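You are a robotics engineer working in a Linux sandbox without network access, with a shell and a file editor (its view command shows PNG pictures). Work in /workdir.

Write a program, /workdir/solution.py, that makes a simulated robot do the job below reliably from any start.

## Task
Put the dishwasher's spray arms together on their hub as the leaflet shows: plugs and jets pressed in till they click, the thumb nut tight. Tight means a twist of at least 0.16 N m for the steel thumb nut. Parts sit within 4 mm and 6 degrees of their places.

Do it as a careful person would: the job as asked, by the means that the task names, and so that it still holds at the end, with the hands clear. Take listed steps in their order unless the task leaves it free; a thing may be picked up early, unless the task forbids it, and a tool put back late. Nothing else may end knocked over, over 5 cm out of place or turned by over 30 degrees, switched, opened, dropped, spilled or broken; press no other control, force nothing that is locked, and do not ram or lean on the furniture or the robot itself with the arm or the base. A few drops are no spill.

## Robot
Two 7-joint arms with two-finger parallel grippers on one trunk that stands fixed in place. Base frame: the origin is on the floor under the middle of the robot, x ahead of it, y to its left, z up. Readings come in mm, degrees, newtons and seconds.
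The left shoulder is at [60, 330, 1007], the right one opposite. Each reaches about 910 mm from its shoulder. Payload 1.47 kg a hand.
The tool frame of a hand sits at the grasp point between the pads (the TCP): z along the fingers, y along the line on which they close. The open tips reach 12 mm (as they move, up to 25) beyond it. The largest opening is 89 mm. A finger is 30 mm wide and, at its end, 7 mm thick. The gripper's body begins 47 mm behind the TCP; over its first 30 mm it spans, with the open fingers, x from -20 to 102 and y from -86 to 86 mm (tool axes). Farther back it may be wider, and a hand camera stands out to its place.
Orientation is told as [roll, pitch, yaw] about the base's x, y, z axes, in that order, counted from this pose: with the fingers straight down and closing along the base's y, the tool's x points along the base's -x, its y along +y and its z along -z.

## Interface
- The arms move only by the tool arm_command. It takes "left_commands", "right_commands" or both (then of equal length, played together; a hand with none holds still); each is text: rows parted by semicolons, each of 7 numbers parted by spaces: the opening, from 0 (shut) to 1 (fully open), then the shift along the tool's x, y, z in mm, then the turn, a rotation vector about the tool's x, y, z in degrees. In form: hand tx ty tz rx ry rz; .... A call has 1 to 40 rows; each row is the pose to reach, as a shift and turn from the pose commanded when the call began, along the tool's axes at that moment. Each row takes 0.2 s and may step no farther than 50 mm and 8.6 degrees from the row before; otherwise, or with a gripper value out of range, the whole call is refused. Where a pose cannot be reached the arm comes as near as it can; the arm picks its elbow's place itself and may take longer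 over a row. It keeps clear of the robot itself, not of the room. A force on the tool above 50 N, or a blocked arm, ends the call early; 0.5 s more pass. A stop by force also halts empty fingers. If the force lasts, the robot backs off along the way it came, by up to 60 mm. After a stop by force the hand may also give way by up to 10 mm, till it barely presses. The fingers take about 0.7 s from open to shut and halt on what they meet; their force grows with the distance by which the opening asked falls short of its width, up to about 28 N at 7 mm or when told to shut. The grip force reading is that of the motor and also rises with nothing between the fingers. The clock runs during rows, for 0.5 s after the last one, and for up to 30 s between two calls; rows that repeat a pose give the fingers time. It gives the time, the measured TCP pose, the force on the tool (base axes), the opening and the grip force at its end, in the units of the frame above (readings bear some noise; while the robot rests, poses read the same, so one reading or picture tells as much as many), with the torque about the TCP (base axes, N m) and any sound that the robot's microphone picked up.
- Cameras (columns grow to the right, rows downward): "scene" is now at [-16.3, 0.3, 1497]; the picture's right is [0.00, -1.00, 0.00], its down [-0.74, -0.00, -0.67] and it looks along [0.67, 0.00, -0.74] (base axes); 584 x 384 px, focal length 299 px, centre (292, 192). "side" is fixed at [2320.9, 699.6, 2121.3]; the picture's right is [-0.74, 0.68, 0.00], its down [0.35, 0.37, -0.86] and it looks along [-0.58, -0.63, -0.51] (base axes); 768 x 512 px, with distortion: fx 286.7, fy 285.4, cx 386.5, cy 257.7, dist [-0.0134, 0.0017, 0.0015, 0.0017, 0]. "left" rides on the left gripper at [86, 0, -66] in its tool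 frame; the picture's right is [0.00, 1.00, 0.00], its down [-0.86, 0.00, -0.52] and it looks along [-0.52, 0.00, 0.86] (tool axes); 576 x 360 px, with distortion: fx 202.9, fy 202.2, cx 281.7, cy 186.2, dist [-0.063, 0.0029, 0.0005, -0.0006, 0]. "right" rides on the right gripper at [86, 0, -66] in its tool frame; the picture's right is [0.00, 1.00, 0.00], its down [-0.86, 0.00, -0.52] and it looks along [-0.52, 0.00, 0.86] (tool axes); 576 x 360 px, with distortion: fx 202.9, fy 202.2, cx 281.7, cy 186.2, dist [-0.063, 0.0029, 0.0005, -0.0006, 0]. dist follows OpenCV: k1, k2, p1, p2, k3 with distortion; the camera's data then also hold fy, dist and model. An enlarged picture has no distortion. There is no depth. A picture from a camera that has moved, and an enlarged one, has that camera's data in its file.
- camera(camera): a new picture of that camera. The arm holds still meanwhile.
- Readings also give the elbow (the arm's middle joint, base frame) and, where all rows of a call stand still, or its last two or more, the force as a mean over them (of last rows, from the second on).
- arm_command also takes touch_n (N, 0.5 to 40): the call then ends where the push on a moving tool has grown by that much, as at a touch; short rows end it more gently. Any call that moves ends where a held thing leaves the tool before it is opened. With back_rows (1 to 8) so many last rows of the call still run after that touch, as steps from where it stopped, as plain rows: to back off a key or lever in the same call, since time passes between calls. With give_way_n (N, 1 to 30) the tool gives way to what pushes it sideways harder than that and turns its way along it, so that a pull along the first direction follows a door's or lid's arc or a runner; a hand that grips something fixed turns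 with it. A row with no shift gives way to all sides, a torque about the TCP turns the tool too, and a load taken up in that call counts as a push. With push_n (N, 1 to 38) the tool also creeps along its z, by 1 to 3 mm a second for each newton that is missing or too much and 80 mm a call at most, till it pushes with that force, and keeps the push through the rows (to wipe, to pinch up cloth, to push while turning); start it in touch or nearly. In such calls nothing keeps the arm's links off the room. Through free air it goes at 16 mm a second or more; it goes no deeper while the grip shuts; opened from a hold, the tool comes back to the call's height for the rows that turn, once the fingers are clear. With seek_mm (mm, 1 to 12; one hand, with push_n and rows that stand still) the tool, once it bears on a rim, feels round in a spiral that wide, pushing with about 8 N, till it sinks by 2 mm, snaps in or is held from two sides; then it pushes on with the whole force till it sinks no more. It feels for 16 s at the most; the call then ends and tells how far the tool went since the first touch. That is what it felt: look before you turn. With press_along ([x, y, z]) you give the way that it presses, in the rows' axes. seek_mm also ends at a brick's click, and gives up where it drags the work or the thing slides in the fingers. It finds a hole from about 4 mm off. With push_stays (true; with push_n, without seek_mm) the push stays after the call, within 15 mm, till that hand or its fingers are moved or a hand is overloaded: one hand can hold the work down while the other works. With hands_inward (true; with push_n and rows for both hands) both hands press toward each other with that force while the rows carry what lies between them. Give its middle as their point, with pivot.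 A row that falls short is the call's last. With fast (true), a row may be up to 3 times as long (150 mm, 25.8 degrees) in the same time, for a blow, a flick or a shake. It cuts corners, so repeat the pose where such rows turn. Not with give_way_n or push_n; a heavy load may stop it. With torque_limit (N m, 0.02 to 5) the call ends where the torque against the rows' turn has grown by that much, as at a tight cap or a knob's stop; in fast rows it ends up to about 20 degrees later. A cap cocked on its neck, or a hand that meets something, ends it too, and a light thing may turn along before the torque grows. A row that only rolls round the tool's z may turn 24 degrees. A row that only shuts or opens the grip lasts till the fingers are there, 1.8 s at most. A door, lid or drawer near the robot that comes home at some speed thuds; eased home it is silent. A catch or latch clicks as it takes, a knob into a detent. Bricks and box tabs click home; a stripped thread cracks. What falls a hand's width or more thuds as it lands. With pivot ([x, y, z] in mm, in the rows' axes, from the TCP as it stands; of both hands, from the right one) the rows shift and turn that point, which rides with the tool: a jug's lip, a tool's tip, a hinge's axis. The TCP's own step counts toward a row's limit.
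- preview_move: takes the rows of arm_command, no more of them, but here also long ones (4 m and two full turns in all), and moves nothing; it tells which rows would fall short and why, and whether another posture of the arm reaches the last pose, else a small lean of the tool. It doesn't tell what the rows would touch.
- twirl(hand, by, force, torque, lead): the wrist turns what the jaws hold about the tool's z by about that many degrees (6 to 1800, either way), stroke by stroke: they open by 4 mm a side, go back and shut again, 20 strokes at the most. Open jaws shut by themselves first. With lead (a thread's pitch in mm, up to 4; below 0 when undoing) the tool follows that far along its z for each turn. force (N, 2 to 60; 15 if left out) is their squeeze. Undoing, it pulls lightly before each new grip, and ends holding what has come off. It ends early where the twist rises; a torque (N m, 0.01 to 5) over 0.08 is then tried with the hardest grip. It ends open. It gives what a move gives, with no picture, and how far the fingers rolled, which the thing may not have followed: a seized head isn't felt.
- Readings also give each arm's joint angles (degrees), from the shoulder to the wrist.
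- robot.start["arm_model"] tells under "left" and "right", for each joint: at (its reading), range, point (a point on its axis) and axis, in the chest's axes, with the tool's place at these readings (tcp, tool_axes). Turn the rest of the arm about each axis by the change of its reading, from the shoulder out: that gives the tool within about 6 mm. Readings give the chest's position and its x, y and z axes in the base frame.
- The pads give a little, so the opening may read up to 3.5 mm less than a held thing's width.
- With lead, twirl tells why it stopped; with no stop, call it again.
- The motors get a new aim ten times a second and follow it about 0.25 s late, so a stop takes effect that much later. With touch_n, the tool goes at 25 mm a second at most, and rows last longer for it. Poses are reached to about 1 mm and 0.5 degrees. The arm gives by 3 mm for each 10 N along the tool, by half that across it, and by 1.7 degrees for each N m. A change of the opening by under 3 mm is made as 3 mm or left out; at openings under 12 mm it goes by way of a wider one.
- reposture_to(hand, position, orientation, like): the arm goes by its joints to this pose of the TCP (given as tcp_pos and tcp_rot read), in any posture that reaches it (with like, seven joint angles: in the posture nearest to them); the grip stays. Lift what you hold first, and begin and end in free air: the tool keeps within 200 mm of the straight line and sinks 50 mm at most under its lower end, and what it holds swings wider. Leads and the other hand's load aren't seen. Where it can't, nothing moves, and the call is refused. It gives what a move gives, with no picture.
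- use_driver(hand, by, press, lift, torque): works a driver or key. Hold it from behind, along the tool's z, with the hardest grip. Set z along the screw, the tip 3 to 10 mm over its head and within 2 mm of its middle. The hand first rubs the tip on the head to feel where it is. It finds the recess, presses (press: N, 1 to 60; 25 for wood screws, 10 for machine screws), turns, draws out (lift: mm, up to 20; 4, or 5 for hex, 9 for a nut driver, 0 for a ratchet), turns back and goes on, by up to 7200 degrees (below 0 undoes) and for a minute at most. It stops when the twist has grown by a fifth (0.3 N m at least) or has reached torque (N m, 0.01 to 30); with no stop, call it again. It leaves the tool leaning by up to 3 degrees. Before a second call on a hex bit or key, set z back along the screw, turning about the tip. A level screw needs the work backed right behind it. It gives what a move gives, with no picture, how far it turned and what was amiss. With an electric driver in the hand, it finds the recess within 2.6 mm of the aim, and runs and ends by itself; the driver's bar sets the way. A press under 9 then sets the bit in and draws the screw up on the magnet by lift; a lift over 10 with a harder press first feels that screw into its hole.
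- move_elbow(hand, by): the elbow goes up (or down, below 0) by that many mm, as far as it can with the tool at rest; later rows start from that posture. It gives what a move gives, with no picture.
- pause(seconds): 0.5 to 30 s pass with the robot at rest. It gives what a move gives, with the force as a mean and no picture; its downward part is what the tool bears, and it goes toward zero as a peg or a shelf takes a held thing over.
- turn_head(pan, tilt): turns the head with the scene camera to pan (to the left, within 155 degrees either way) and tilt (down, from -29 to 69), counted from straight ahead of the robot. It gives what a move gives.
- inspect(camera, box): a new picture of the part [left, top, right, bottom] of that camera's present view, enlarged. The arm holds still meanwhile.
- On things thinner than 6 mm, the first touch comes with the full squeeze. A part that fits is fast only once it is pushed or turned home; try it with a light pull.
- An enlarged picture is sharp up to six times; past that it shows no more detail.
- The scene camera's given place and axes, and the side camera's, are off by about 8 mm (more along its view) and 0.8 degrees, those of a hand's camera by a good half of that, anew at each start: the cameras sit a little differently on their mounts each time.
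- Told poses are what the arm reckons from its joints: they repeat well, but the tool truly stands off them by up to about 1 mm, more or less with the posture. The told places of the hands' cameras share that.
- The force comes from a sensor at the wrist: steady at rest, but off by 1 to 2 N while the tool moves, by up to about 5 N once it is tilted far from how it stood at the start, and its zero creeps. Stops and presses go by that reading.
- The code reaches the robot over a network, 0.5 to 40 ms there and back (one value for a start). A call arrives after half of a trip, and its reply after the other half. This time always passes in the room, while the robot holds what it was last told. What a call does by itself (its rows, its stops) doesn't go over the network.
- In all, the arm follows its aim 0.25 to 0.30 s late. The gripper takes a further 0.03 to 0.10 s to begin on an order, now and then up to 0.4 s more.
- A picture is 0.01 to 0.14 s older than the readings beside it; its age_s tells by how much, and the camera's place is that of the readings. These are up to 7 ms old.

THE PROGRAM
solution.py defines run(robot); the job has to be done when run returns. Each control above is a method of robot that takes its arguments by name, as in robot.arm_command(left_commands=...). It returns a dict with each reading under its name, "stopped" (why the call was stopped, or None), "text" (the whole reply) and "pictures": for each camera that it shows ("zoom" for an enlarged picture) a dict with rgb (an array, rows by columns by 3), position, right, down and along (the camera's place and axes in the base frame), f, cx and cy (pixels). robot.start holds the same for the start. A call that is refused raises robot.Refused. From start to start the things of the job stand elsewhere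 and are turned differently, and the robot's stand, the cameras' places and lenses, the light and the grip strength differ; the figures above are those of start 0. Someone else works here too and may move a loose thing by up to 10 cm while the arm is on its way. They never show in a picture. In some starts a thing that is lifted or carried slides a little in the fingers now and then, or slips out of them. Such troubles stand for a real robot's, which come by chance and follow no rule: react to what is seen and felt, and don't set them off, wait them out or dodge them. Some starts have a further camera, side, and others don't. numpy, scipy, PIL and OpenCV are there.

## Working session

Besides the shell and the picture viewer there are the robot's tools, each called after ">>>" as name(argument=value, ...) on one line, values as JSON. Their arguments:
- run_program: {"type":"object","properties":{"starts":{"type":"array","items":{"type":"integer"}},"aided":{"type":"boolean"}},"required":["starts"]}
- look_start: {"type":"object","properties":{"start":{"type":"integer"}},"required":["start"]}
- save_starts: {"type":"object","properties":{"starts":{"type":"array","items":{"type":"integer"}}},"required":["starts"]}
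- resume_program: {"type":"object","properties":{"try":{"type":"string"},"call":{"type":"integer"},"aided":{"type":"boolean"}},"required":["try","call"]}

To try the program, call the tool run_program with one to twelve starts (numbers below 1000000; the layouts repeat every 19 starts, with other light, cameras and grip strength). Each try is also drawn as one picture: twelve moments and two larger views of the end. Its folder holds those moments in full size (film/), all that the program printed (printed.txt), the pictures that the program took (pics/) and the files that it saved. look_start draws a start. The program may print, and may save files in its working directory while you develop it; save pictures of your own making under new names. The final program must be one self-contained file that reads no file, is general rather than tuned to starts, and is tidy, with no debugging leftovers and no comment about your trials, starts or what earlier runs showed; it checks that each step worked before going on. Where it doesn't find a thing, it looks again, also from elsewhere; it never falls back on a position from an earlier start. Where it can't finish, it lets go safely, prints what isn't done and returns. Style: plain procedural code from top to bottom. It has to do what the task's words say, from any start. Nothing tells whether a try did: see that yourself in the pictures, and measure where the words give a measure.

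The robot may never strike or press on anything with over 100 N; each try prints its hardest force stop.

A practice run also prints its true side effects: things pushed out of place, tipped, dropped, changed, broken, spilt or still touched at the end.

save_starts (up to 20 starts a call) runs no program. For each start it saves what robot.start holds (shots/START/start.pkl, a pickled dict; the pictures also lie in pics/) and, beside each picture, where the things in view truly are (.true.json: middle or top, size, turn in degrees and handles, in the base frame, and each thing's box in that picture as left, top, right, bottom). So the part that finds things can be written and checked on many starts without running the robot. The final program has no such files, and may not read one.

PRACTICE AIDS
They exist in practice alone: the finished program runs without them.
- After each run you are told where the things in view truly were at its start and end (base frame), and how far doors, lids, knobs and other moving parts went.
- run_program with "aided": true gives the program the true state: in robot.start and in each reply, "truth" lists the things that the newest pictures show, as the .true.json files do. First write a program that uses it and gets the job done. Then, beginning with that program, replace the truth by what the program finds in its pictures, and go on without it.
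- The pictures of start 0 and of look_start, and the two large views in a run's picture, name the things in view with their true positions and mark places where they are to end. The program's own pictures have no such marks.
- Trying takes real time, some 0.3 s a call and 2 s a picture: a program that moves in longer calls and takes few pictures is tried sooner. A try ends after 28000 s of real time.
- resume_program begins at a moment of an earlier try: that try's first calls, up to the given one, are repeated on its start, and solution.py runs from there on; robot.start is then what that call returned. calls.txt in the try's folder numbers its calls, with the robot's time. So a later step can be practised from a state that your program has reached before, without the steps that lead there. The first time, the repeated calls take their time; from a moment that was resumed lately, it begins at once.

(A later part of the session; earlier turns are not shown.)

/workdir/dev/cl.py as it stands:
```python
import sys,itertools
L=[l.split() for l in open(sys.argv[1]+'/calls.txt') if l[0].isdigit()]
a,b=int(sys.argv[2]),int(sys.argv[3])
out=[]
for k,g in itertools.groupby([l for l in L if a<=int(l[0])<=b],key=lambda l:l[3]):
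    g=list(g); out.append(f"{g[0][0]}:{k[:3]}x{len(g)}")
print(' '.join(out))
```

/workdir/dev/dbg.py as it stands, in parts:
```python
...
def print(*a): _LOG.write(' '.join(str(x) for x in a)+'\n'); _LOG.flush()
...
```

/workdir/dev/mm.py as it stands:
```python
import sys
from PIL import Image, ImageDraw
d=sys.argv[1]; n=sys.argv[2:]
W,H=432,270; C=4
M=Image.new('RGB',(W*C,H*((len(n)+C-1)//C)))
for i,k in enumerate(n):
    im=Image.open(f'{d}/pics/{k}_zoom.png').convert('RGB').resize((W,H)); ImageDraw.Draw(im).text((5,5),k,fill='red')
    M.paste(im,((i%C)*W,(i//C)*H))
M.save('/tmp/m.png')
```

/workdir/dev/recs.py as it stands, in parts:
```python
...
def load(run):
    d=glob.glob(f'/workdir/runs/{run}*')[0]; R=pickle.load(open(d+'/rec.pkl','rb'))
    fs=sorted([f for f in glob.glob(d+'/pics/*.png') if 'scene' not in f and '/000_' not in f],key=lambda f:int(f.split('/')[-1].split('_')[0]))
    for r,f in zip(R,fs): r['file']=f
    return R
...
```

>>> run_program(starts=[712013,713014,714015,715016,716017,717018,718019,719020,720021,721022,722023,723024], aided=false)

```text
start 712013: the program ran to its end; ended at 824 s after 615 calls; force stops 0; side effects: none; picture: runs/047_start712013/film.png
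truly, at the start (base frame, mm): spray arm hub middle [758.0, 145.0, 805.0], turned -91.0 degrees; bearing ring middle [595.0, -177.0, 750.0], turned -3.0 degrees; thick wash arm middle [606.0, 164.0, 763.0], turned -89.0 degrees; thin rinse arm middle [536.0, 162.0, 762.0], turned -89.0 degrees; end plug middle [657.0, -183.0, 761.0], turned -3.0 degrees; end plug middle [652.0, -252.0, 761.0], turned 177.0 degrees; blue rinse jet middle [719.0, -186.0, 758.0], turned -3.0 degrees; blue rinse jet middle [770.0, -259.0, 758.0], turned -3.0 degrees; yellow rinse jet middle [715.0, -256.0, 758.0], turned -3.0 degrees; yellow rinse jet middle [774.0, -190.0, 758.0], turned -3.0 degrees; steel thumb nut middle [590.0, -251.0, 753.0], turned -3.0 degrees; spray arm tray middle [572.0, 163.0, 747.0], turned -89.0 degrees; jet tray middle [687.0, -220.0, 747.0], turned -93.0 degrees
truly, at the end (base frame, mm): spray arm hub middle [739.0, 87.0, 805.0], turned -93.0 degrees; bearing ring middle [739.0, 88.0, 781.0], turned 16.0 degrees; thick wash arm middle [740.0, 87.0, 806.0], turned -88.0 degrees; thin rinse arm middle [740.0, 87.0, 843.0], turned -87.0 degrees; end plug middle [732.0, 295.0, 806.0], turned -178.0 degrees; end plug middle [749.0, -122.0, 806.0], turned 2.0 degrees; blue rinse jet middle [732.0, 257.0, 859.0], turned 0.0 degrees; blue rinse jet middle [749.0, -83.0, 859.0], turned -20.0 degrees; yellow rinse jet middle [736.0, 167.0, 859.0], turned -2.0 degrees; yellow rinse jet middle [744.0, 7.0, 859.0], turned -18.0 degrees; steel thumb nut middle [739.0, 87.0, 871.0], turned -22.0 degrees; spray arm tray middle [572.0, 163.0, 747.0], turned -89.0 degrees; jet tray middle [687.0, -219.0, 747.0], turned -93.0 degrees

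start 713014: the program ran to its end; ended at 854 s after 622 calls; force stops 0; side effects: none; picture: runs/047_start713014/film.png
truly, at the start (base frame, mm): spray arm hub middle [763.0, 133.0, 805.0], turned -91.0 degrees; bearing ring middle [539.0, -188.0, 750.0], turned -6.0 degrees; thick wash arm middle [615.0, 192.0, 763.0], turned -91.0 degrees; thin rinse arm middle [545.0, 193.0, 762.0], turned -91.0 degrees; end plug middle [600.0, -197.0, 761.0], turned -6.0 degrees; end plug middle [593.0, -265.0, 761.0], turned 174.0 degrees; blue rinse jet middle [663.0, -203.0, 758.0], turned -6.0 degrees; blue rinse jet middle [710.0, -278.0, 758.0], turned -6.0 degrees; yellow rinse jet middle [655.0, -273.0, 758.0], turned -6.0 degrees; yellow rinse jet middle [717.0, -209.0, 758.0], turned -6.0 degrees; steel thumb nut middle [531.0, -261.0, 753.0], turned -6.0 degrees; spray arm tray middle [581.0, 192.0, 747.0], turned -91.0 degrees; jet tray middle [629.0, -235.0, 747.0], turned -96.0 degrees
truly, at the end (base frame, mm): spray arm hub middle [747.0, 89.0, 805.0], turned -92.0 degrees; bearing ring middle [748.0, 89.0, 781.0], turned 7.0 degrees; thick wash arm middle [748.0, 89.0, 806.0], turned -91.0 degrees; thin rinse arm middle [748.0, 89.0, 843.0], turned -92.0 degrees; end plug middle [750.0, 298.0, 806.0], turned 179.0 degrees; end plug middle [746.0, -120.0, 806.0], turned -1.0 degrees; blue rinse jet middle [753.0, 259.0, 859.0], turned -6.0 degrees; blue rinse jet middle [743.0, -81.0, 859.0], turned -25.0 degrees; yellow rinse jet middle [750.0, 169.0, 859.0], turned -9.0 degrees; yellow rinse jet middle [746.0, 9.0, 859.0], turned -23.0 degrees; steel thumb nut middle [747.0, 89.0, 871.0], turned -26.0 degrees; jet tray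 middle [629.0, -235.0, 747.0], turned -96.0 degrees; spray arm tray middle [581.0, 192.0, 747.0], turned -91.0 degrees

start 714015: the program ran to its end; ended at 843 s after 610 calls; force stops 0; side effects: none; picture: runs/047_start714015/film.png
truly, at the start (base frame, mm): spray arm hub middle [755.0, 61.0, 805.0], turned -92.0 degrees; bearing ring middle [541.0, -209.0, 750.0], turned 6.0 degrees; thick wash arm middle [595.0, 142.0, 763.0], turned -91.0 degrees; thin rinse arm middle [525.0, 144.0, 762.0], turned -91.0 degrees; end plug middle [603.0, -205.0, 761.0], turned 6.0 degrees; end plug middle [610.0, -274.0, 761.0], turned -174.0 degrees; blue rinse jet middle [666.0, -199.0, 758.0], turned 6.0 degrees; blue rinse jet middle [728.0, -263.0, 758.0], turned 6.0 degrees; yellow rinse jet middle [673.0, -268.0, 758.0], turned 6.0 degrees; yellow rinse jet middle [721.0, -193.0, 758.0], turned 6.0 degrees; steel thumb nut middle [549.0, -283.0, 753.0], turned 6.0 degrees; spray arm tray middle [561.0, 143.0, 747.0], turned -91.0 degrees; jet tray middle [640.0, -236.0, 747.0], turned -84.0 degrees
truly, at the end (base frame, mm): spray arm hub middle [755.0, 60.0, 805.0], turned -92.0 degrees; bearing ring middle [755.0, 60.0, 781.0], turned 16.0 degrees; thick wash arm middle [756.0, 60.0, 806.0], turned -91.0 degrees; thin rinse arm middle [756.0, 60.0, 843.0], turned -92.0 degrees; end plug middle [761.0, 269.0, 806.0], turned 179.0 degrees; end plug middle [751.0, -148.0, 806.0], turned -1.0 degrees; blue rinse jet middle [750.0, -110.0, 859.0], turned -23.0 degrees; blue rinse jet middle [762.0, 230.0, 859.0], turned 12.0 degrees; yellow rinse jet middle [759.0, 140.0, 859.0], turned 4.0 degrees; yellow rinse jet middle [753.0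, -20.0, 859.0], turned -14.0 degrees; steel thumb nut middle [755.0, 60.0, 871.0], turned -12.0 degrees; jet tray middle [640.0, -236.0, 747.0], turned -84.0 degrees; spray arm tray middle [561.0, 143.0, 747.0], turned -91.0 degrees

start 715016: the program ran to its end; ended at 815 s after 606 calls; force stops 0; side effects: none; picture: runs/047_start715016/film.png
truly, at the start (base frame, mm): spray arm hub middle [768.0, 130.0, 805.0], turned -92.0 degrees; bearing ring middle [535.0, -179.0, 750.0], turned 13.0 degrees; thick wash arm middle [607.0, 185.0, 763.0], turned -86.0 degrees; thin rinse arm middle [537.0, 181.0, 762.0], turned -86.0 degrees; end plug middle [596.0, -168.0, 761.0], turned 13.0 degrees; end plug middle [611.0, -235.0, 761.0], turned -167.0 degrees; blue rinse jet middle [657.0, -153.0, 758.0], turned 13.0 degrees; blue rinse jet middle [726.0, -210.0, 758.0], turned 13.0 degrees; yellow rinse jet middle [673.0, -222.0, 758.0], turned 13.0 degrees; yellow rinse jet middle [711.0, -141.0, 758.0], turned 13.0 degrees; steel thumb nut middle [551.0, -251.0, 753.0], turned 13.0 degrees; spray arm tray middle [573.0, 183.0, 747.0], turned -86.0 degrees; jet tray middle [636.0, -194.0, 747.0], turned -77.0 degrees
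truly, at the end (base frame, mm): spray arm hub middle [748.0, 87.0, 805.0], turned -93.0 degrees; bearing ring middle [747.0, 87.0, 781.0], turned 23.0 degrees; thick wash arm middle [749.0, 87.0, 806.0], turned -86.0 degrees; thin rinse arm middle [748.0, 87.0, 843.0], turned -85.0 degrees; end plug middle [735.0, 296.0, 806.0], turned -176.0 degrees; end plug middle [762.0, -121.0, 806.0], turned 4.0 degrees; blue rinse jet middle [733.0, 256.0, 859.0], turned 13.0 degrees; blue rinse jet middle [764.0, -82.0, 859.0], turned -6.0 degrees; yellow rinse jet middle [741.0, 167.0, 859.0], turned 12.0 degrees; yellow rinse jet middle [756.0, 7.0, 859.0], turned -6.0 degrees; steel thumb nut middle [748.0, 87.0, 871.0], turned -2.0 degrees; spray arm tray middle [573.0, 183.0, 747.0], turned -86.0 degrees; jet tray middle [636.0, -194.0, 747.0], turned -77.0 degrees

start 716017: the program ran to its end; ended at 838 s after 611 calls; force stops 0; side effects: none; picture: runs/047_start716017/film.png
truly, at the start (base frame, mm): spray arm hub middle [770.0, 124.0, 805.0], turned -95.0 degrees; bearing ring middle [549.0, -192.0, 750.0], turned 15.0 degrees; thick wash arm middle [606.0, 225.0, 763.0], turned -92.0 degrees; thin rinse arm middle [536.0, 228.0, 762.0], turned -92.0 degrees; end plug middle [609.0, -178.0, 761.0], turned 15.0 degrees; end plug middle [627.0, -245.0, 761.0], turned -165.0 degrees; blue rinse jet middle [670.0, -161.0, 758.0], turned 15.0 degrees; blue rinse jet middle [741.0, -214.0, 758.0], turned 15.0 degrees; yellow rinse jet middle [688.0, -228.0, 758.0], turned 15.0 degrees; yellow rinse jet middle [723.0, -147.0, 758.0], turned 15.0 degrees; steel thumb nut middle [568.0, -263.0, 753.0], turned 15.0 degrees; spray arm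 tray middle [572.0, 227.0, 747.0], turned -92.0 degrees; jet tray middle [650.0, -203.0, 747.0], turned -75.0 degrees
truly, at the end (base frame, mm): spray arm hub middle [749.0, 90.0, 805.0], turned -95.0 degrees; bearing ring middle [749.0, 89.0, 781.0], turned 20.0 degrees; thick wash arm middle [750.0, 89.0, 806.0], turned -92.0 degrees; thin rinse arm middle [750.0, 89.0, 843.0], turned -90.0 degrees; end plug middle [758.0, 298.0, 806.0], turned 178.0 degrees; end plug middle [741.0, -119.0, 806.0], turned -2.0 degrees; blue rinse jet middle [748.0, -81.0, 859.0], turned -17.0 degrees; blue rinse jet middle [751.0, 259.0, 859.0], turned 18.0 degrees; yellow rinse jet middle [750.0, 169.0, 859.0], turned 11.0 degrees; yellow rinse jet middle [749.0, 9.0, 859.0], turned -8.0 degrees; steel thumb nut middle [749.0, 90.0, 871.0], turned -3.0 degrees; spray arm tray middle [572.0, 227.0, 747.0], turned -92.0 degrees; jet tray middle [650.0, -203.0, 747.0], turned -75.0 degrees

start 717018: the program ran to its end; ended at 847 s after 622 calls; force stops 0; side effects: none; picture: runs/047_start717018/film.png
truly, at the start (base frame, mm): spray arm hub middle [764.0, 112.0, 805.0], turned -95.0 degrees; bearing ring middle [596.0, -144.0, 750.0], turned 1.0 degrees; thick wash arm middle [602.0, 234.0, 763.0], turned -87.0 degrees; thin rinse arm middle [532.0, 231.0, 762.0], turned -87.0 degrees; end plug middle [658.0, -146.0, 761.0], turned 0.0 degrees; end plug middle [659.0, -215.0, 761.0], turned -179.0 degrees; blue rinse jet middle [721.0, -145.0, 758.0], turned 1.0 degrees; blue rinse jet middle [777.0, -214.0, 758.0], turned 1.0 degrees; yellow rinse jet middle [722.0, -215.0, 758.0], turned 1.0 degrees; yellow rinse jet middle [776.0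, -144.0, 758.0], turned 1.0 degrees; steel thumb nut middle [597.0, -218.0, 753.0], turned 1.0 degrees; spray arm tray middle [568.0, 233.0, 747.0], turned -87.0 degrees; jet tray middle [692.0, -180.0, 747.0], turned -89.0 degrees
truly, at the end (base frame, mm): spray arm hub middle [744.0, 86.0, 805.0], turned -95.0 degrees; bearing ring middle [744.0, 86.0, 781.0], turned 11.0 degrees; thick wash arm middle [745.0, 86.0, 806.0], turned -87.0 degrees; thin rinse arm middle [745.0, 85.0, 843.0], turned -87.0 degrees; end plug middle [733.0, 294.0, 806.0], turned -177.0 degrees; end plug middle [757.0, -123.0, 806.0], turned 3.0 degrees; blue rinse jet middle [755.0, -84.0, 859.0], turned -23.0 degrees; blue rinse jet middle [734.0, 255.0, 859.0], turned 8.0 degrees; yellow rinse jet middle [740.0, 165.0, 859.0], turned 3.0 degrees; yellow rinse jet middle [750.0, 5.0, 859.0], turned -15.0 degrees; steel thumb nut middle [744.0, 86.0, 871.0], turned -22.0 degrees; spray arm tray middle [568.0, 233.0, 747.0], turned -87.0 degrees; jet tray middle [692.0, -180.0, 747.0], turned -89.0 degrees

start 718019: the program ran to its end; ended at 857 s after 635 calls; force stops 0; side effects: none; picture: runs/047_start718019/film.png
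truly, at the start (base frame, mm): spray arm hub middle [776.0, 40.0, 805.0], turned -94.0 degrees; bearing ring middle [527.0, -292.0, 750.0], turned 10.0 degrees; thick wash arm middle [611.0, 80.0, 763.0], turned -86.0 degrees; thin rinse arm middle [541.0, 75.0, 762.0], turned -86.0 degrees; end plug middle [589.0, -284.0, 761.0], turned 9.0 degrees; end plug middle [600.0, -352.0, 761.0], turned -170.0 degrees; blue rinse jet middle [650.0, -273.0, 758.0], turned 10.0 degrees; blue rinse jet middle [716.0, -333.0, 758.0], turned 10.0 degrees; yellow rinse jet middle [662.0, -342.0, 758.0], turned 10.0 degrees; yellow rinse jet middle [705.0, -264.0, 758.0], turned 10.0 degrees; steel thumb nut middle [539.0, -365.0, 753.0], turned 10.0 degrees; spray arm tray middle [577.0, 78.0, 747.0], turned -86.0 degrees; jet tray middle [627.0, -313.0, 747.0], turned -80.0 degrees
truly, at the end (base frame, mm): spray arm hub middle [753.0, 87.0, 805.0], turned -100.0 degrees; bearing ring middle [753.0, 87.0, 781.0], turned 33.0 degrees; thick wash arm middle [754.0, 87.0, 806.0], turned -85.0 degrees; thin rinse arm middle [754.0, 86.0, 843.0], turned -85.0 degrees; end plug middle [737.0, 295.0, 806.0], turned -175.0 degrees; end plug middle [772.0, -121.0, 806.0], turned 5.0 degrees; blue rinse jet middle [740.0, 256.0, 859.0], turned 24.0 degrees; blue rinse jet middle [768.0, -83.0, 859.0], turned 5.0 degrees; yellow rinse jet middle [761.0, 7.0, 859.0], turned 14.0 degrees; yellow rinse jet middle [748.0, 166.0, 859.0], turned 16.0 degrees; steel thumb nut middle [753.0, 87.0, 871.0], turned 3.0 degrees; jet tray middle [627.0, -313.0, 747.0], turned -80.0 degrees; spray arm tray middle [577.0, 78.0, 747.0], turned -86.0 degrees

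start 719020: the program ran to its end; ended at 651 s after 539 calls; force stops 0; side effects: none; picture: runs/047_start719020/film.png
truly, at the start (base frame, mm): spray arm hub middle [761.0, 236.0, 805.0], turned -90.0 degrees; bearing ring middle [601.0, -70.0, 750.0], turned -7.0 degrees; thick wash arm middle [606.0, 275.0, 763.0], turned -88.0 degrees; thin rinse arm middle [536.0, 273.0, 762.0], turned -88.0 degrees; end plug middle [662.0, -79.0, 761.0], turned -7.0 degrees; end plug middle [654.0, -148.0, 761.0], turned 173.0 degrees; blue rinse jet middle [725.0, -86.0, 758.0], turned -7.0 degrees; blue rinse jet middle [771.0, -162.0, 758.0], turned -7.0 degrees; yellow rinse jet middle [717.0, -156.0, 758.0], turned -7.0 degrees; yellow rinse jet middle [779.0, -93.0, 758.0], turned -7.0 degrees; steel thumb nut middle [592.0, -143.0, 753.0], turned -7.0 degrees; spray arm tray middle [572.0, 274.0, 747.0], turned -88.0 degrees
truly, at the end (base frame, mm): spray arm hub middle [743.0, 89.0, 805.0], turned -85.0 degrees; bearing ring middle [743.0, 89.0, 781.0], turned 0.0 degrees; thick wash arm middle [743.0, 90.0, 806.0], turned -58.0 degrees; thin rinse arm middle [743.0, 89.0, 843.0], turned -58.0 degrees; end plug middle [631.0, 266.0, 806.0], turned -148.0 degrees; end plug middle [855.0, -86.0, 806.0], turned 32.0 degrees; blue rinse jet middle [652.0, 233.0, 859.0], turned 27.0 degrees; yellow rinse jet middle [746.0, -173.0, 752.0], turned -94.0 degrees; yellow rinse jet middle [810.0, -143.0, 752.0], turned -45.0 degrees; steel thumb nut middle [592.0, -144.0, 753.0], turned -7.0 degrees; spray arm tray middle [572.0, 274.0, 747.0], turned -88.0 degrees; jet tray middle [691.0, -119.0, 747.0], turned -97.0 degrees
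the right yellow jet: the fingers met something on the way down to the yellow jet
the right yellow jet: the fingers met something on the way down to the yellow jet
the right yellow jet: the fingers met something on the way down to the yellow jet
the right yellow jet: the fingers met something on the way down to the yellow jet
the right yellow jet: the fingers met something on the way down to the yellow jet
the right yellow jet: the fingers met something on the way down to the yellow jet
the right yellow jet: the fingers met something on the way down to the yellow jet
the right yellow jet: the fingers met something on the way down to the yellow jet
the right yellow jet: the fingers met something on the way down to the yellow jet
Not done: the right yellow jet, the left yellow jet, the thumb nut, lining the arms up

start 720021: the program ran to its end; ended at 873 s after 640 calls; force stops 0; side effects: none; picture: runs/047_start720021/film.png
truly, at the start (base frame, mm): spray arm hub middle [765.0, 197.0, 805.0], turned -94.0 degrees; bearing ring middle [580.0, -202.0, 750.0], turned 0.0 degrees; thick wash arm middle [606.0, 161.0, 763.0], turned -90.0 degrees; thin rinse arm middle [536.0, 161.0, 762.0], turned -90.0 degrees; end plug middle [642.0, -204.0, 761.0], turned 0.0 degrees; end plug middle [642.0, -273.0, 761.0], turned -179.0 degrees; blue rinse jet middle [705.0, -203.0, 758.0], turned 0.0 degrees; blue rinse jet middle [760.0, -273.0, 758.0], turned 0.0 degrees; yellow rinse jet middle [705.0, -273.0, 758.0], turned 0.0 degrees; yellow rinse jet middle [760.0, -203.0, 758.0], turned 0.0 degrees; steel thumb nut middle [580.0, -276.0, 753.0], turned 0.0 degrees; jet tray middle [675.0, -238.0, 747.0], turned -90.0 degrees; spray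 arm tray middle [572.0, 161.0, 747.0], turned -90.0 degrees
truly, at the end (base frame, mm): spray arm hub middle [735.0, 91.0, 805.0], turned -93.0 degrees; bearing ring middle [736.0, 91.0, 781.0], turned 14.0 degrees; thick wash arm middle [736.0, 91.0, 806.0], turned -89.0 degrees; thin rinse arm middle [736.0, 91.0, 843.0], turned -89.0 degrees; end plug middle [732.0, 300.0, 806.0], turned -179.0 degrees; end plug middle [740.0, -117.0, 806.0], turned 1.0 degrees; blue rinse jet middle [733.0, 261.0, 859.0], turned 4.0 degrees; blue rinse jet middle [739.0, -79.0, 859.0], turned -16.0 degrees; yellow rinse jet middle [735.0, 171.0, 859.0], turned 5.0 degrees; yellow rinse jet middle [737.0, 11.0, 859.0], turned -16.0 degrees; steel thumb nut middle [735.0, 91.0, 871.0], turned -12.0 degrees; jet tray middle [675.0, -238.0, 747.0], turned -90.0 degrees; spray arm tray middle [572.0, 161.0, 747.0], turned -90.0 degrees

start 721022: the program ran to its end; ended at 854 s after 634 calls; force stops 0; side effects: none; picture: runs/047_start721022/film.png
truly, at the start (base frame, mm): spray arm hub middle [774.0, 89.0, 805.0], turned -83.0 degrees; bearing ring middle [554.0, -294.0, 750.0], turned 24.0 degrees; thick wash arm middle [607.0, 103.0, 763.0], turned -90.0 degrees; thin rinse arm middle [537.0, 104.0, 762.0], turned -90.0 degrees; end plug middle [611.0, -271.0, 761.0], turned 24.0 degrees; end plug middle [640.0, -334.0, 761.0], turned -156.0 degrees; blue rinse jet middle [669.0, -244.0, 758.0], turned 24.0 degrees; blue rinse jet middle [748.0, -285.0, 758.0], turned 24.0 degrees; yellow rinse jet middle [697.0, -308.0, 758.0], turned 24.0 degrees; yellow rinse jet middle [719.0, -222.0, 758.0], turned 24.0 degrees; steel thumb nut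 middle [584.0, -362.0, 753.0], turned 24.0 degrees; spray arm tray middle [573.0, 104.0, 747.0], turned -90.0 degrees; jet tray middle [656.0, -289.0, 747.0], turned -66.0 degrees
truly, at the end (base frame, mm): spray arm hub middle [751.0, 90.0, 805.0], turned -82.0 degrees; bearing ring middle [752.0, 90.0, 781.0], turned 46.0 degrees; thick wash arm middle [752.0, 90.0, 806.0], turned -90.0 degrees; thin rinse arm middle [752.0, 90.0, 843.0], turned -90.0 degrees; end plug middle [751.0, 299.0, 806.0], turned -180.0 degrees; end plug middle [753.0, -119.0, 806.0], turned 0.0 degrees; blue rinse jet middle [752.0, 260.0, 859.0], turned 28.0 degrees; blue rinse jet middle [751.0, -80.0, 859.0], turned 5.0 degrees; yellow rinse jet middle [752.0, 10.0, 859.0], turned 15.0 degrees; yellow rinse jet middle [752.0, 170.0, 859.0], turned 22.0 degrees; steel thumb nut middle [751.0, 90.0, 871.0], turned 20.0 degrees; jet tray middle [656.0, -289.0, 747.0], turned -66.0 degrees; spray arm tray middle [573.0, 104.0, 747.0], turned -90.0 degrees

start 722023: the program ran to its end; ended at 869 s after 638 calls; force stops 0; side effects: none; picture: runs/047_start722023/film.png
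truly, at the start (base frame, mm): spray arm hub middle [765.0, 196.0, 805.0], turned -99.0 degrees; bearing ring middle [526.0, -57.0, 750.0], turned -2.0 degrees; thick wash arm middle [597.0, 299.0, 763.0], turned -91.0 degrees; thin rinse arm middle [527.0, 301.0, 762.0], turned -91.0 degrees; end plug middle [588.0, -61.0, 761.0], turned -2.0 degrees; end plug middle [586.0, -130.0, 761.0], turned 179.0 degrees; blue rinse jet middle [651.0, -62.0, 758.0], turned -2.0 degrees; blue rinse jet middle [704.0, -134.0, 758.0], turned -2.0 degrees; yellow rinse jet middle [649.0, -132.0, 758.0], turned -2.0 degrees; yellow rinse jet middle [706.0, -64.0, 758.0], turned -2.0 degrees; steel thumb nut middle [524.0, -131.0, 753.0], turned -2.0 degrees; spray arm tray middle [563.0, 300.0, 747.0], turned -91.0 degrees; jet tray middle [620.0, -97.0, 747.0], turned -92.0 degrees
truly, at the end (base frame, mm): spray arm hub middle [728.0, 87.0, 805.0], turned -101.0 degrees; bearing ring middle [728.0, 88.0, 781.0], turned 0.0 degrees; thick wash arm middle [728.0, 87.0, 806.0], turned -91.0 degrees; thin rinse arm middle [728.0, 87.0, 843.0], turned -90.0 degrees; end plug middle [730.0, 296.0, 806.0], turned 179.0 degrees; end plug middle [726.0, -121.0, 806.0], turned -1.0 degrees; blue rinse jet middle [727.0, -83.0, 859.0], turned -42.0 degrees; blue rinse jet middle [729.0, 257.0, 859.0], turned -5.0 degrees; yellow rinse jet middle [728.0, 167.0, 859.0], turned -11.0 degrees; yellow rinse jet middle [727.0, 7.0, 859.0], turned -33.0 degrees; steel thumb nut middle [728.0, 87.0, 871.0], turned -38.0 degrees; spray arm tray middle [563.0, 300.0, 747.0], turned -91.0 degrees; jet tray middle [620.0, -96.0, 747.0], turned -92.0 degrees
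the thin arm: the thin arm slipped out of the fingers
the thumb nut: the nut is not where it was

start 723024: the program ran to its end; ended at 874 s after 632 calls; force stops 0; side effects: none; picture: runs/047_start723024/film.png
truly, at the start (base frame, mm): spray arm hub middle [763.0, 179.0, 805.0], turned -94.0 degrees; bearing ring middle [551.0, -183.0, 750.0], turned 1.0 degrees; thick wash arm middle [601.0, 184.0, 763.0], turned -93.0 degrees; thin rinse arm middle [531.0, 187.0, 762.0], turned -93.0 degrees; end plug middle [613.0, -184.0, 761.0], turned 1.0 degrees; end plug middle [613.0, -253.0, 761.0], turned -179.0 degrees; blue rinse jet middle [676.0, -183.0, 758.0], turned 1.0 degrees; blue rinse jet middle [731.0, -253.0, 758.0], turned 1.0 degrees; yellow rinse jet middle [676.0, -253.0, 758.0], turned 1.0 degrees; yellow rinse jet middle [731.0, -183.0, 758.0], turned 1.0 degrees; steel thumb nut middle [551.0, -257.0, 753.0], turned 1.0 degrees; spray arm tray middle [567.0, 185.0, 747.0], turned -93.0 degrees
truly, at the end (base frame, mm): spray arm hub middle [733.0, 90.0, 805.0], turned -89.0 degrees; bearing ring middle [733.0, 89.0, 781.0], turned 15.0 degrees; thick wash arm middle [734.0, 90.0, 806.0], turned -92.0 degrees; thin rinse arm middle [734.0, 89.0, 843.0], turned -91.0 degrees; end plug middle [743.0, 298.0, 806.0], turned 178.0 degrees; end plug middle [726.0, -119.0, 806.0], turned -2.0 degrees; blue rinse jet middle [738.0, 259.0, 859.0], turned -2.0 degrees; blue rinse jet middle [730.0, -81.0, 859.0], turned -22.0 degrees; yellow rinse jet middle [736.0, 169.0, 859.0], turned -3.0 degrees; yellow rinse jet middle [732.0, 9.0, 859.0], turned -19.0 degrees; steel thumb nut middle [733.0, 90.0, 871.0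], turned -19.0 degrees; spray arm tray middle [567.0, 185.0, 747.0], turned -93.0 degrees; jet tray middle [646.0, -219.0, 747.0], turned -89.0 degrees
```

```bash
cd /workdir; d=runs/047_start719020; python3 dev/cl.py $d 365 539; ls $d/pics | grep png | awk -F_ '$1>=395 {print $1}' | tr '\n' ' '; python3 dev/mm.py $d $(ls $d/pics | grep png | awk -F_ '$1>=395 {print $1}' | head -20)
```

```text
365:armx1 366:insx1 367:armx7 374:repx2 376:armx1 377:insx3 380:repx4 384:armx1 385:insx1 386:repx1 387:armx1 388:insx1 389:armx3 392:repx3 395:armx1 396:insx3 399:repx4 403:armx1 404:insx1 405:armx1 406:insx1 407:armx3 410:repx3 413:armx1 414:insx3 417:repx4 421:armx1 422:insx1 423:armx1 424:insx1 425:armx3 428:repx3 431:armx1 432:insx3 435:repx4 439:armx1 440:insx1 441:armx1 442:insx1 443:armx3 446:repx3 449:armx1 450:insx3 453:repx4 457:armx1 458:insx1 459:armx1 460:insx1 461:armx3 464:repx3 467:armx1 468:insx3 471:repx4 475:armx1 476:insx1 477:repx1 478:armx1 479:insx1 480:armx3 483:repx3 486:armx1 487:insx3 490:repx4 494:armx1 495:insx1 496:armx1 497:insx1 498:armx3 501:repx3 504:armx1 505:insx3 508:repx4 512:armx1 513:insx1 514:armx1 515:insx1 516:armx3 519:repx3 522:armx1 523:insx3 526:repx4 530:armx1 531:insx1 532:armx1 533:insx1 534:armx3 537:repx3
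396 399 407 419 420 421 427 430 439 440 441 447 449 458 459 460 466 468 476 477 478 485 487 495 496 497 503 506 514 515 516 522 525 534 535 536 542 544 552 553 554 561 563 571 572 573 579 581 
```

View /tmp/m.png

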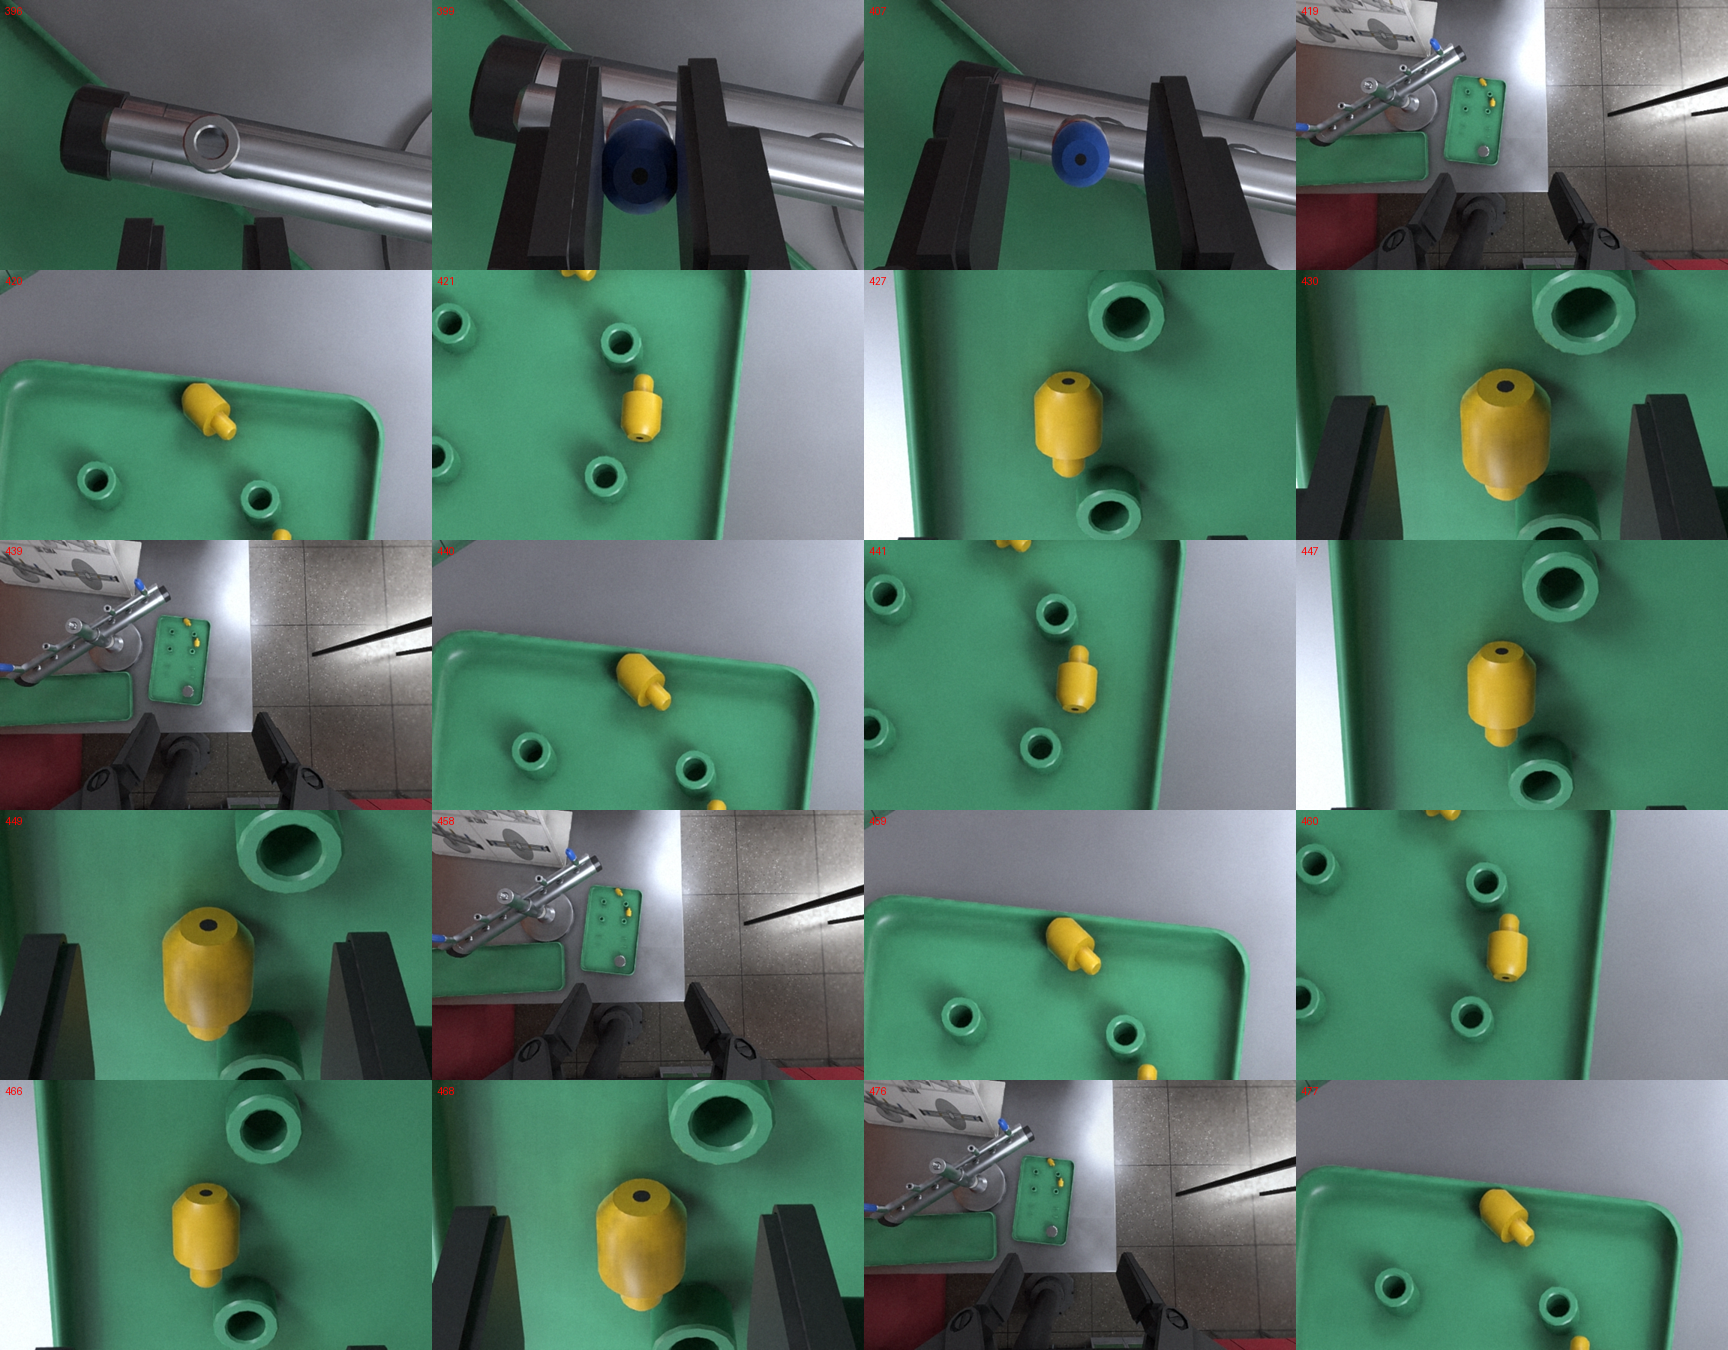

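```bash
cd /workdir && d=runs/047_start719020; ls $d/pics | grep png | awk -F_ '$1<395 {print $1}' | tr '\n' ' '; python3 - <<'E'
import json,glob
for f in sorted(glob.glob('/workdir/runs/047_start719020/pics/*_zoom.json')):
    j=json.load(open(f)); n=int(f.split('/')[-1][:3])
    if j['f']<260 and n<425: print(n, round(j['f']), [round(v) for v in j['position']])
E
```

```text
000 000 000 000 007 008 009 010 013 015 017 020 022 025 027 035 036 037 038 040 042 045 047 050 052 055 059 060 062 065 066 080 081 087 088 093 096 102 107 108 111 125 126 127 133 134 135 140 141 144 145 150 155 156 159 172 173 174 175 181 182 187 191 196 203 207 219 220 221 227 229 234 241 245 258 266 287 288 289 294 295 299 300 305 309 310 313 324 325 326 327 333 334 338 341 346 350 354 365 378 379 383 385 390 7 151 [606, -200, 1111]
35 151 [607, 198, 1113]
59 151 [606, 201, 1114]
87 151 [605, -203, 1112]
107 229 [712, 73, 1031]
133 151 [606, 199, 1114]
141 151 [607, 222, 972]
145 151 [608, 221, 922]
155 220 [708, 66, 1040]
174 158 [671, 115, 1073]
181 151 [607, -199, 1111]
219 151 [607, -200, 1110]
287 151 [606, 199, 1113]
295 151 [536, 219, 972]
300 151 [538, 220, 922]
309 223 [705, 66, 1041]
326 158 [671, 115, 1073]
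333 151 [606, -199, 1111]
378 151 [605, -202, 1111]
419 151 [605, -202, 1111]
```

```bash
cd /workdir && python3 - <<'E'
from PIL import Image, ImageDraw
d='runs/047_start719020/pics/'
ns=[7,87,181,219,333,378,419]
M=Image.new('RGB',(400*4,400*2))
for i,n in enumerate(ns):
    im=Image.open(f'{d}{n:03d}_zoom.png').convert('RGB'); W,H=im.size
    c=im.crop((int(W*.27),int(H*.2),int(W*.27+H*.45),int(H*.65))).resize((400,400)); ImageDraw.Draw(c).text((5,5),str(n),fill='red')
    M.paste(c,((i%4)*400,(i//4)*400))
M.save('/tmp/m.png')
E
```

```text
(no output)
```

View /tmp/m.png

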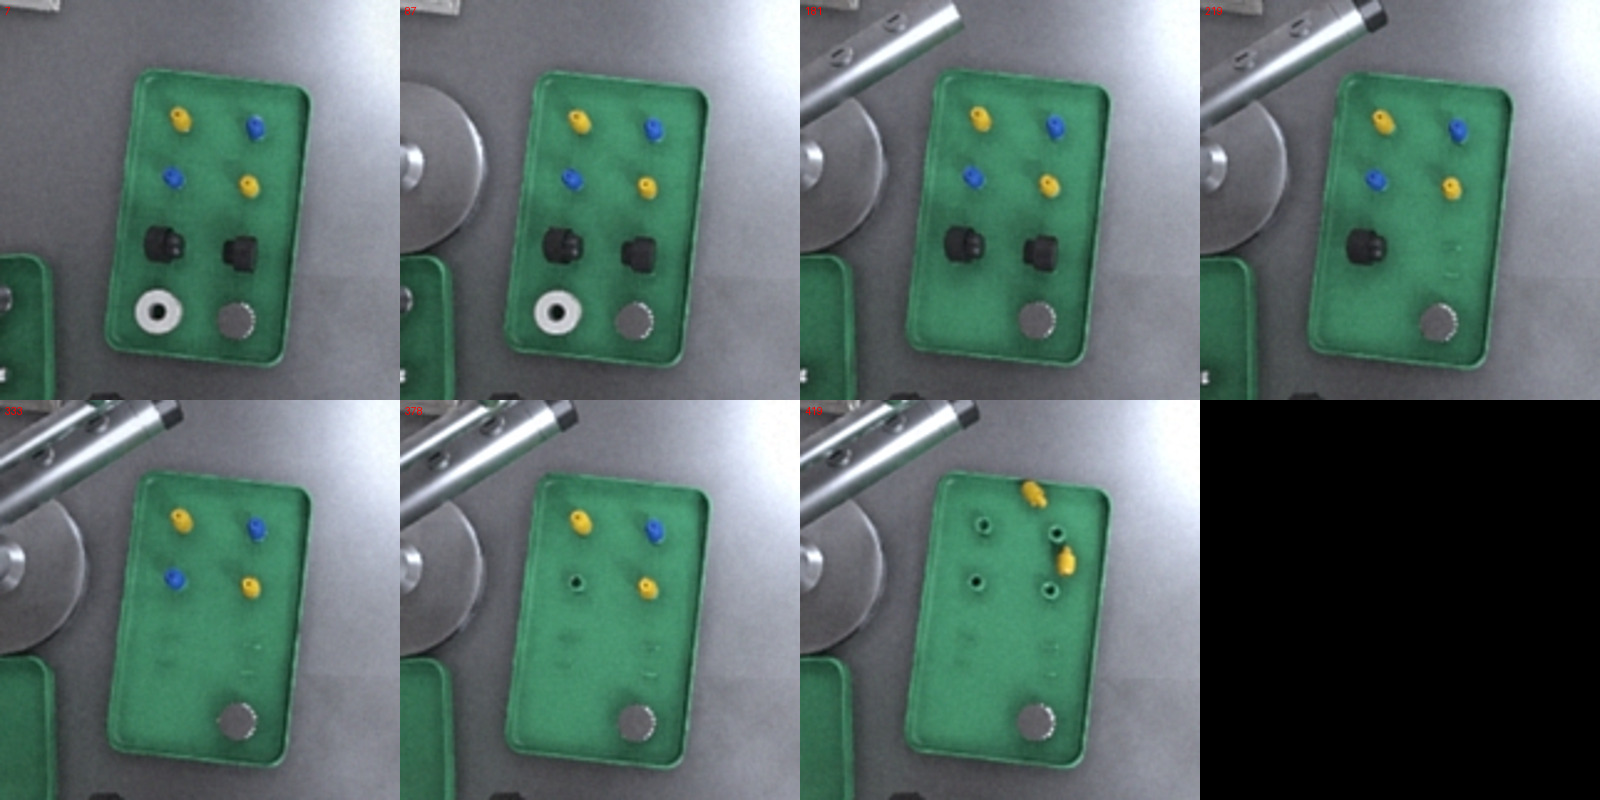

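```bash
cd /workdir && d=runs/047_start719020; python3 dev/mm.py $d 378 379 383 385 390 396 399 407; for n in 379 383 385 390 396; do python3 -c "
import json;j=json.load(open('$d/pics/${n}_zoom.json'));print($n,[round(v) for v in j['position']],[round(v,2) for v in j['along']])"; done; awk '$1>=330 && $1<=380' $d/calls.txt | tr '\n' ';'; ls $d/film
```

```text
379 [605, -202, 1111] [0.04, 0.0, -1.0]
383 [788, -158, 972] [0.15, 0.04, -0.99]
385 [789, -160, 923] [0.15, 0.04, -0.99]
390 [789, -160, 913] [0.15, 0.03, -0.99]
396 [633, 219, 1031] [0.12, 0.11, -0.99]
330 391.1 s arm_command;331 395.3 s arm_command;332 396.2 s arm_command;333 397.5 s arm_command;334 398.4 s arm_command;335 399.9 s reposture_to;336 401.9 s reposture_to;337 403.6 s arm_command;338 403.7 s inspect;339 403.7 s inspect;340 405.6 s reposture_to;341 406.9 s reposture_to;342 407.8 s arm_command;343 407.9 s inspect;344 409.3 s arm_command;345 409.3 s inspect;346 410.5 s arm_command;347 412.4 s arm_command;348 413.5 s arm_command;349 415.3 s arm_command;350 415.3 s inspect;351 417.1 s arm_command;352 418.9 s reposture_to;353 420.9 s reposture_to;354 422.6 s arm_command;355 422.6 s inspect;356 424.0 s arm_command;357 424.9 s arm_command;358 425.0 s inspect;359 426.0 s arm_command;360 426.9 s arm_command;361 427.8 s arm_command;362 430.8 s arm_command;363 431.7 s arm_command;364 433.1 s arm_command;365 434.0 s arm_command;366 434.0 s inspect;367 435.2 s arm_command;368 436.1 s arm_command;369 437.1 s arm_command;370 439.0 s arm_command;371 443.0 s arm_command;372 444.4 s arm_command;373 445.2 s arm_command;374 446.8 s reposture_to;375 448.8 s reposture_to;376 450.5 s arm_command;377 450.5 s inspect;378 450.5 s inspect;379 450.8 s inspect;380 453.6 s reposture_to;00_0s.png
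01_27s.png
02_62s.png
03_90s.png
04_114s.png
05_163s.png
06_204s.png
07_286s.png
08_353s.png
09_443s.png
10_609s.png
11_651s.png
```

View /tmp/m.png

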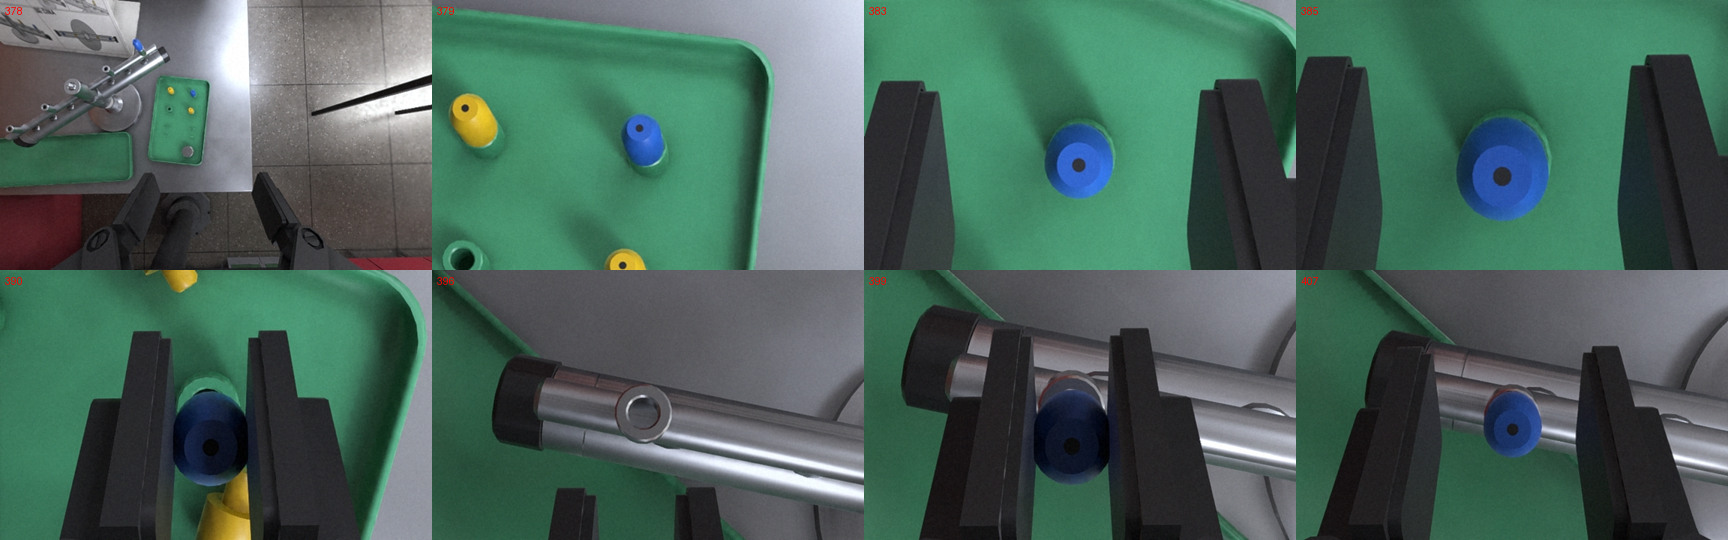

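```bash
cd /workdir && cat > /tmp/probe.py <<'E'
import numpy as np
from PIL import Image
def show(tag,r):
    print(tag,r['time_s'],r['right_tcp_pos'],r['right_tcp_rot'],'F',r['right_ft_force'],'T',r['right_torque'],'w',r['right_gripper_width'],
          [l for l in r['text'].split('\n') if not l.startswith(('left_','right_','time_s','chest','head'))][:3])
def truth(robot):
    r=robot.camera(camera='right'); T={}
    r2=robot.camera(camera='scene')
    for t in r['truth']+r2['truth']:
        if 'jet' in t['name'] or 'nut' in t['name']: T[(t['name'],tuple(t['centre']))]=(t['yaw'],t['tilt'])
    for k,v in sorted(T.items()): print('     ',k,v)
def run(robot):
    show('start',robot.start); truth(robot)
    show('shut',robot.arm_command(right_commands='0 0 0 0 0 0 0')); truth(robot)
    from scipy.spatial.transform import Rotation
    R=Rotation.from_euler('xyz',robot.start['right_tcp_rot'],degrees=True).as_matrix()@np.diag([-1.,1,-1])
    u=np.array([0,0,1.])@R
    for k in range(6):
        d=u*4
        show('lift',robot.arm_command(right_commands='0 %.3f %.3f %.3f 0 0 0'%tuple(d))); truth(robot)
E
cp /tmp/probe.py solution.py
```

```text
(no output)
```

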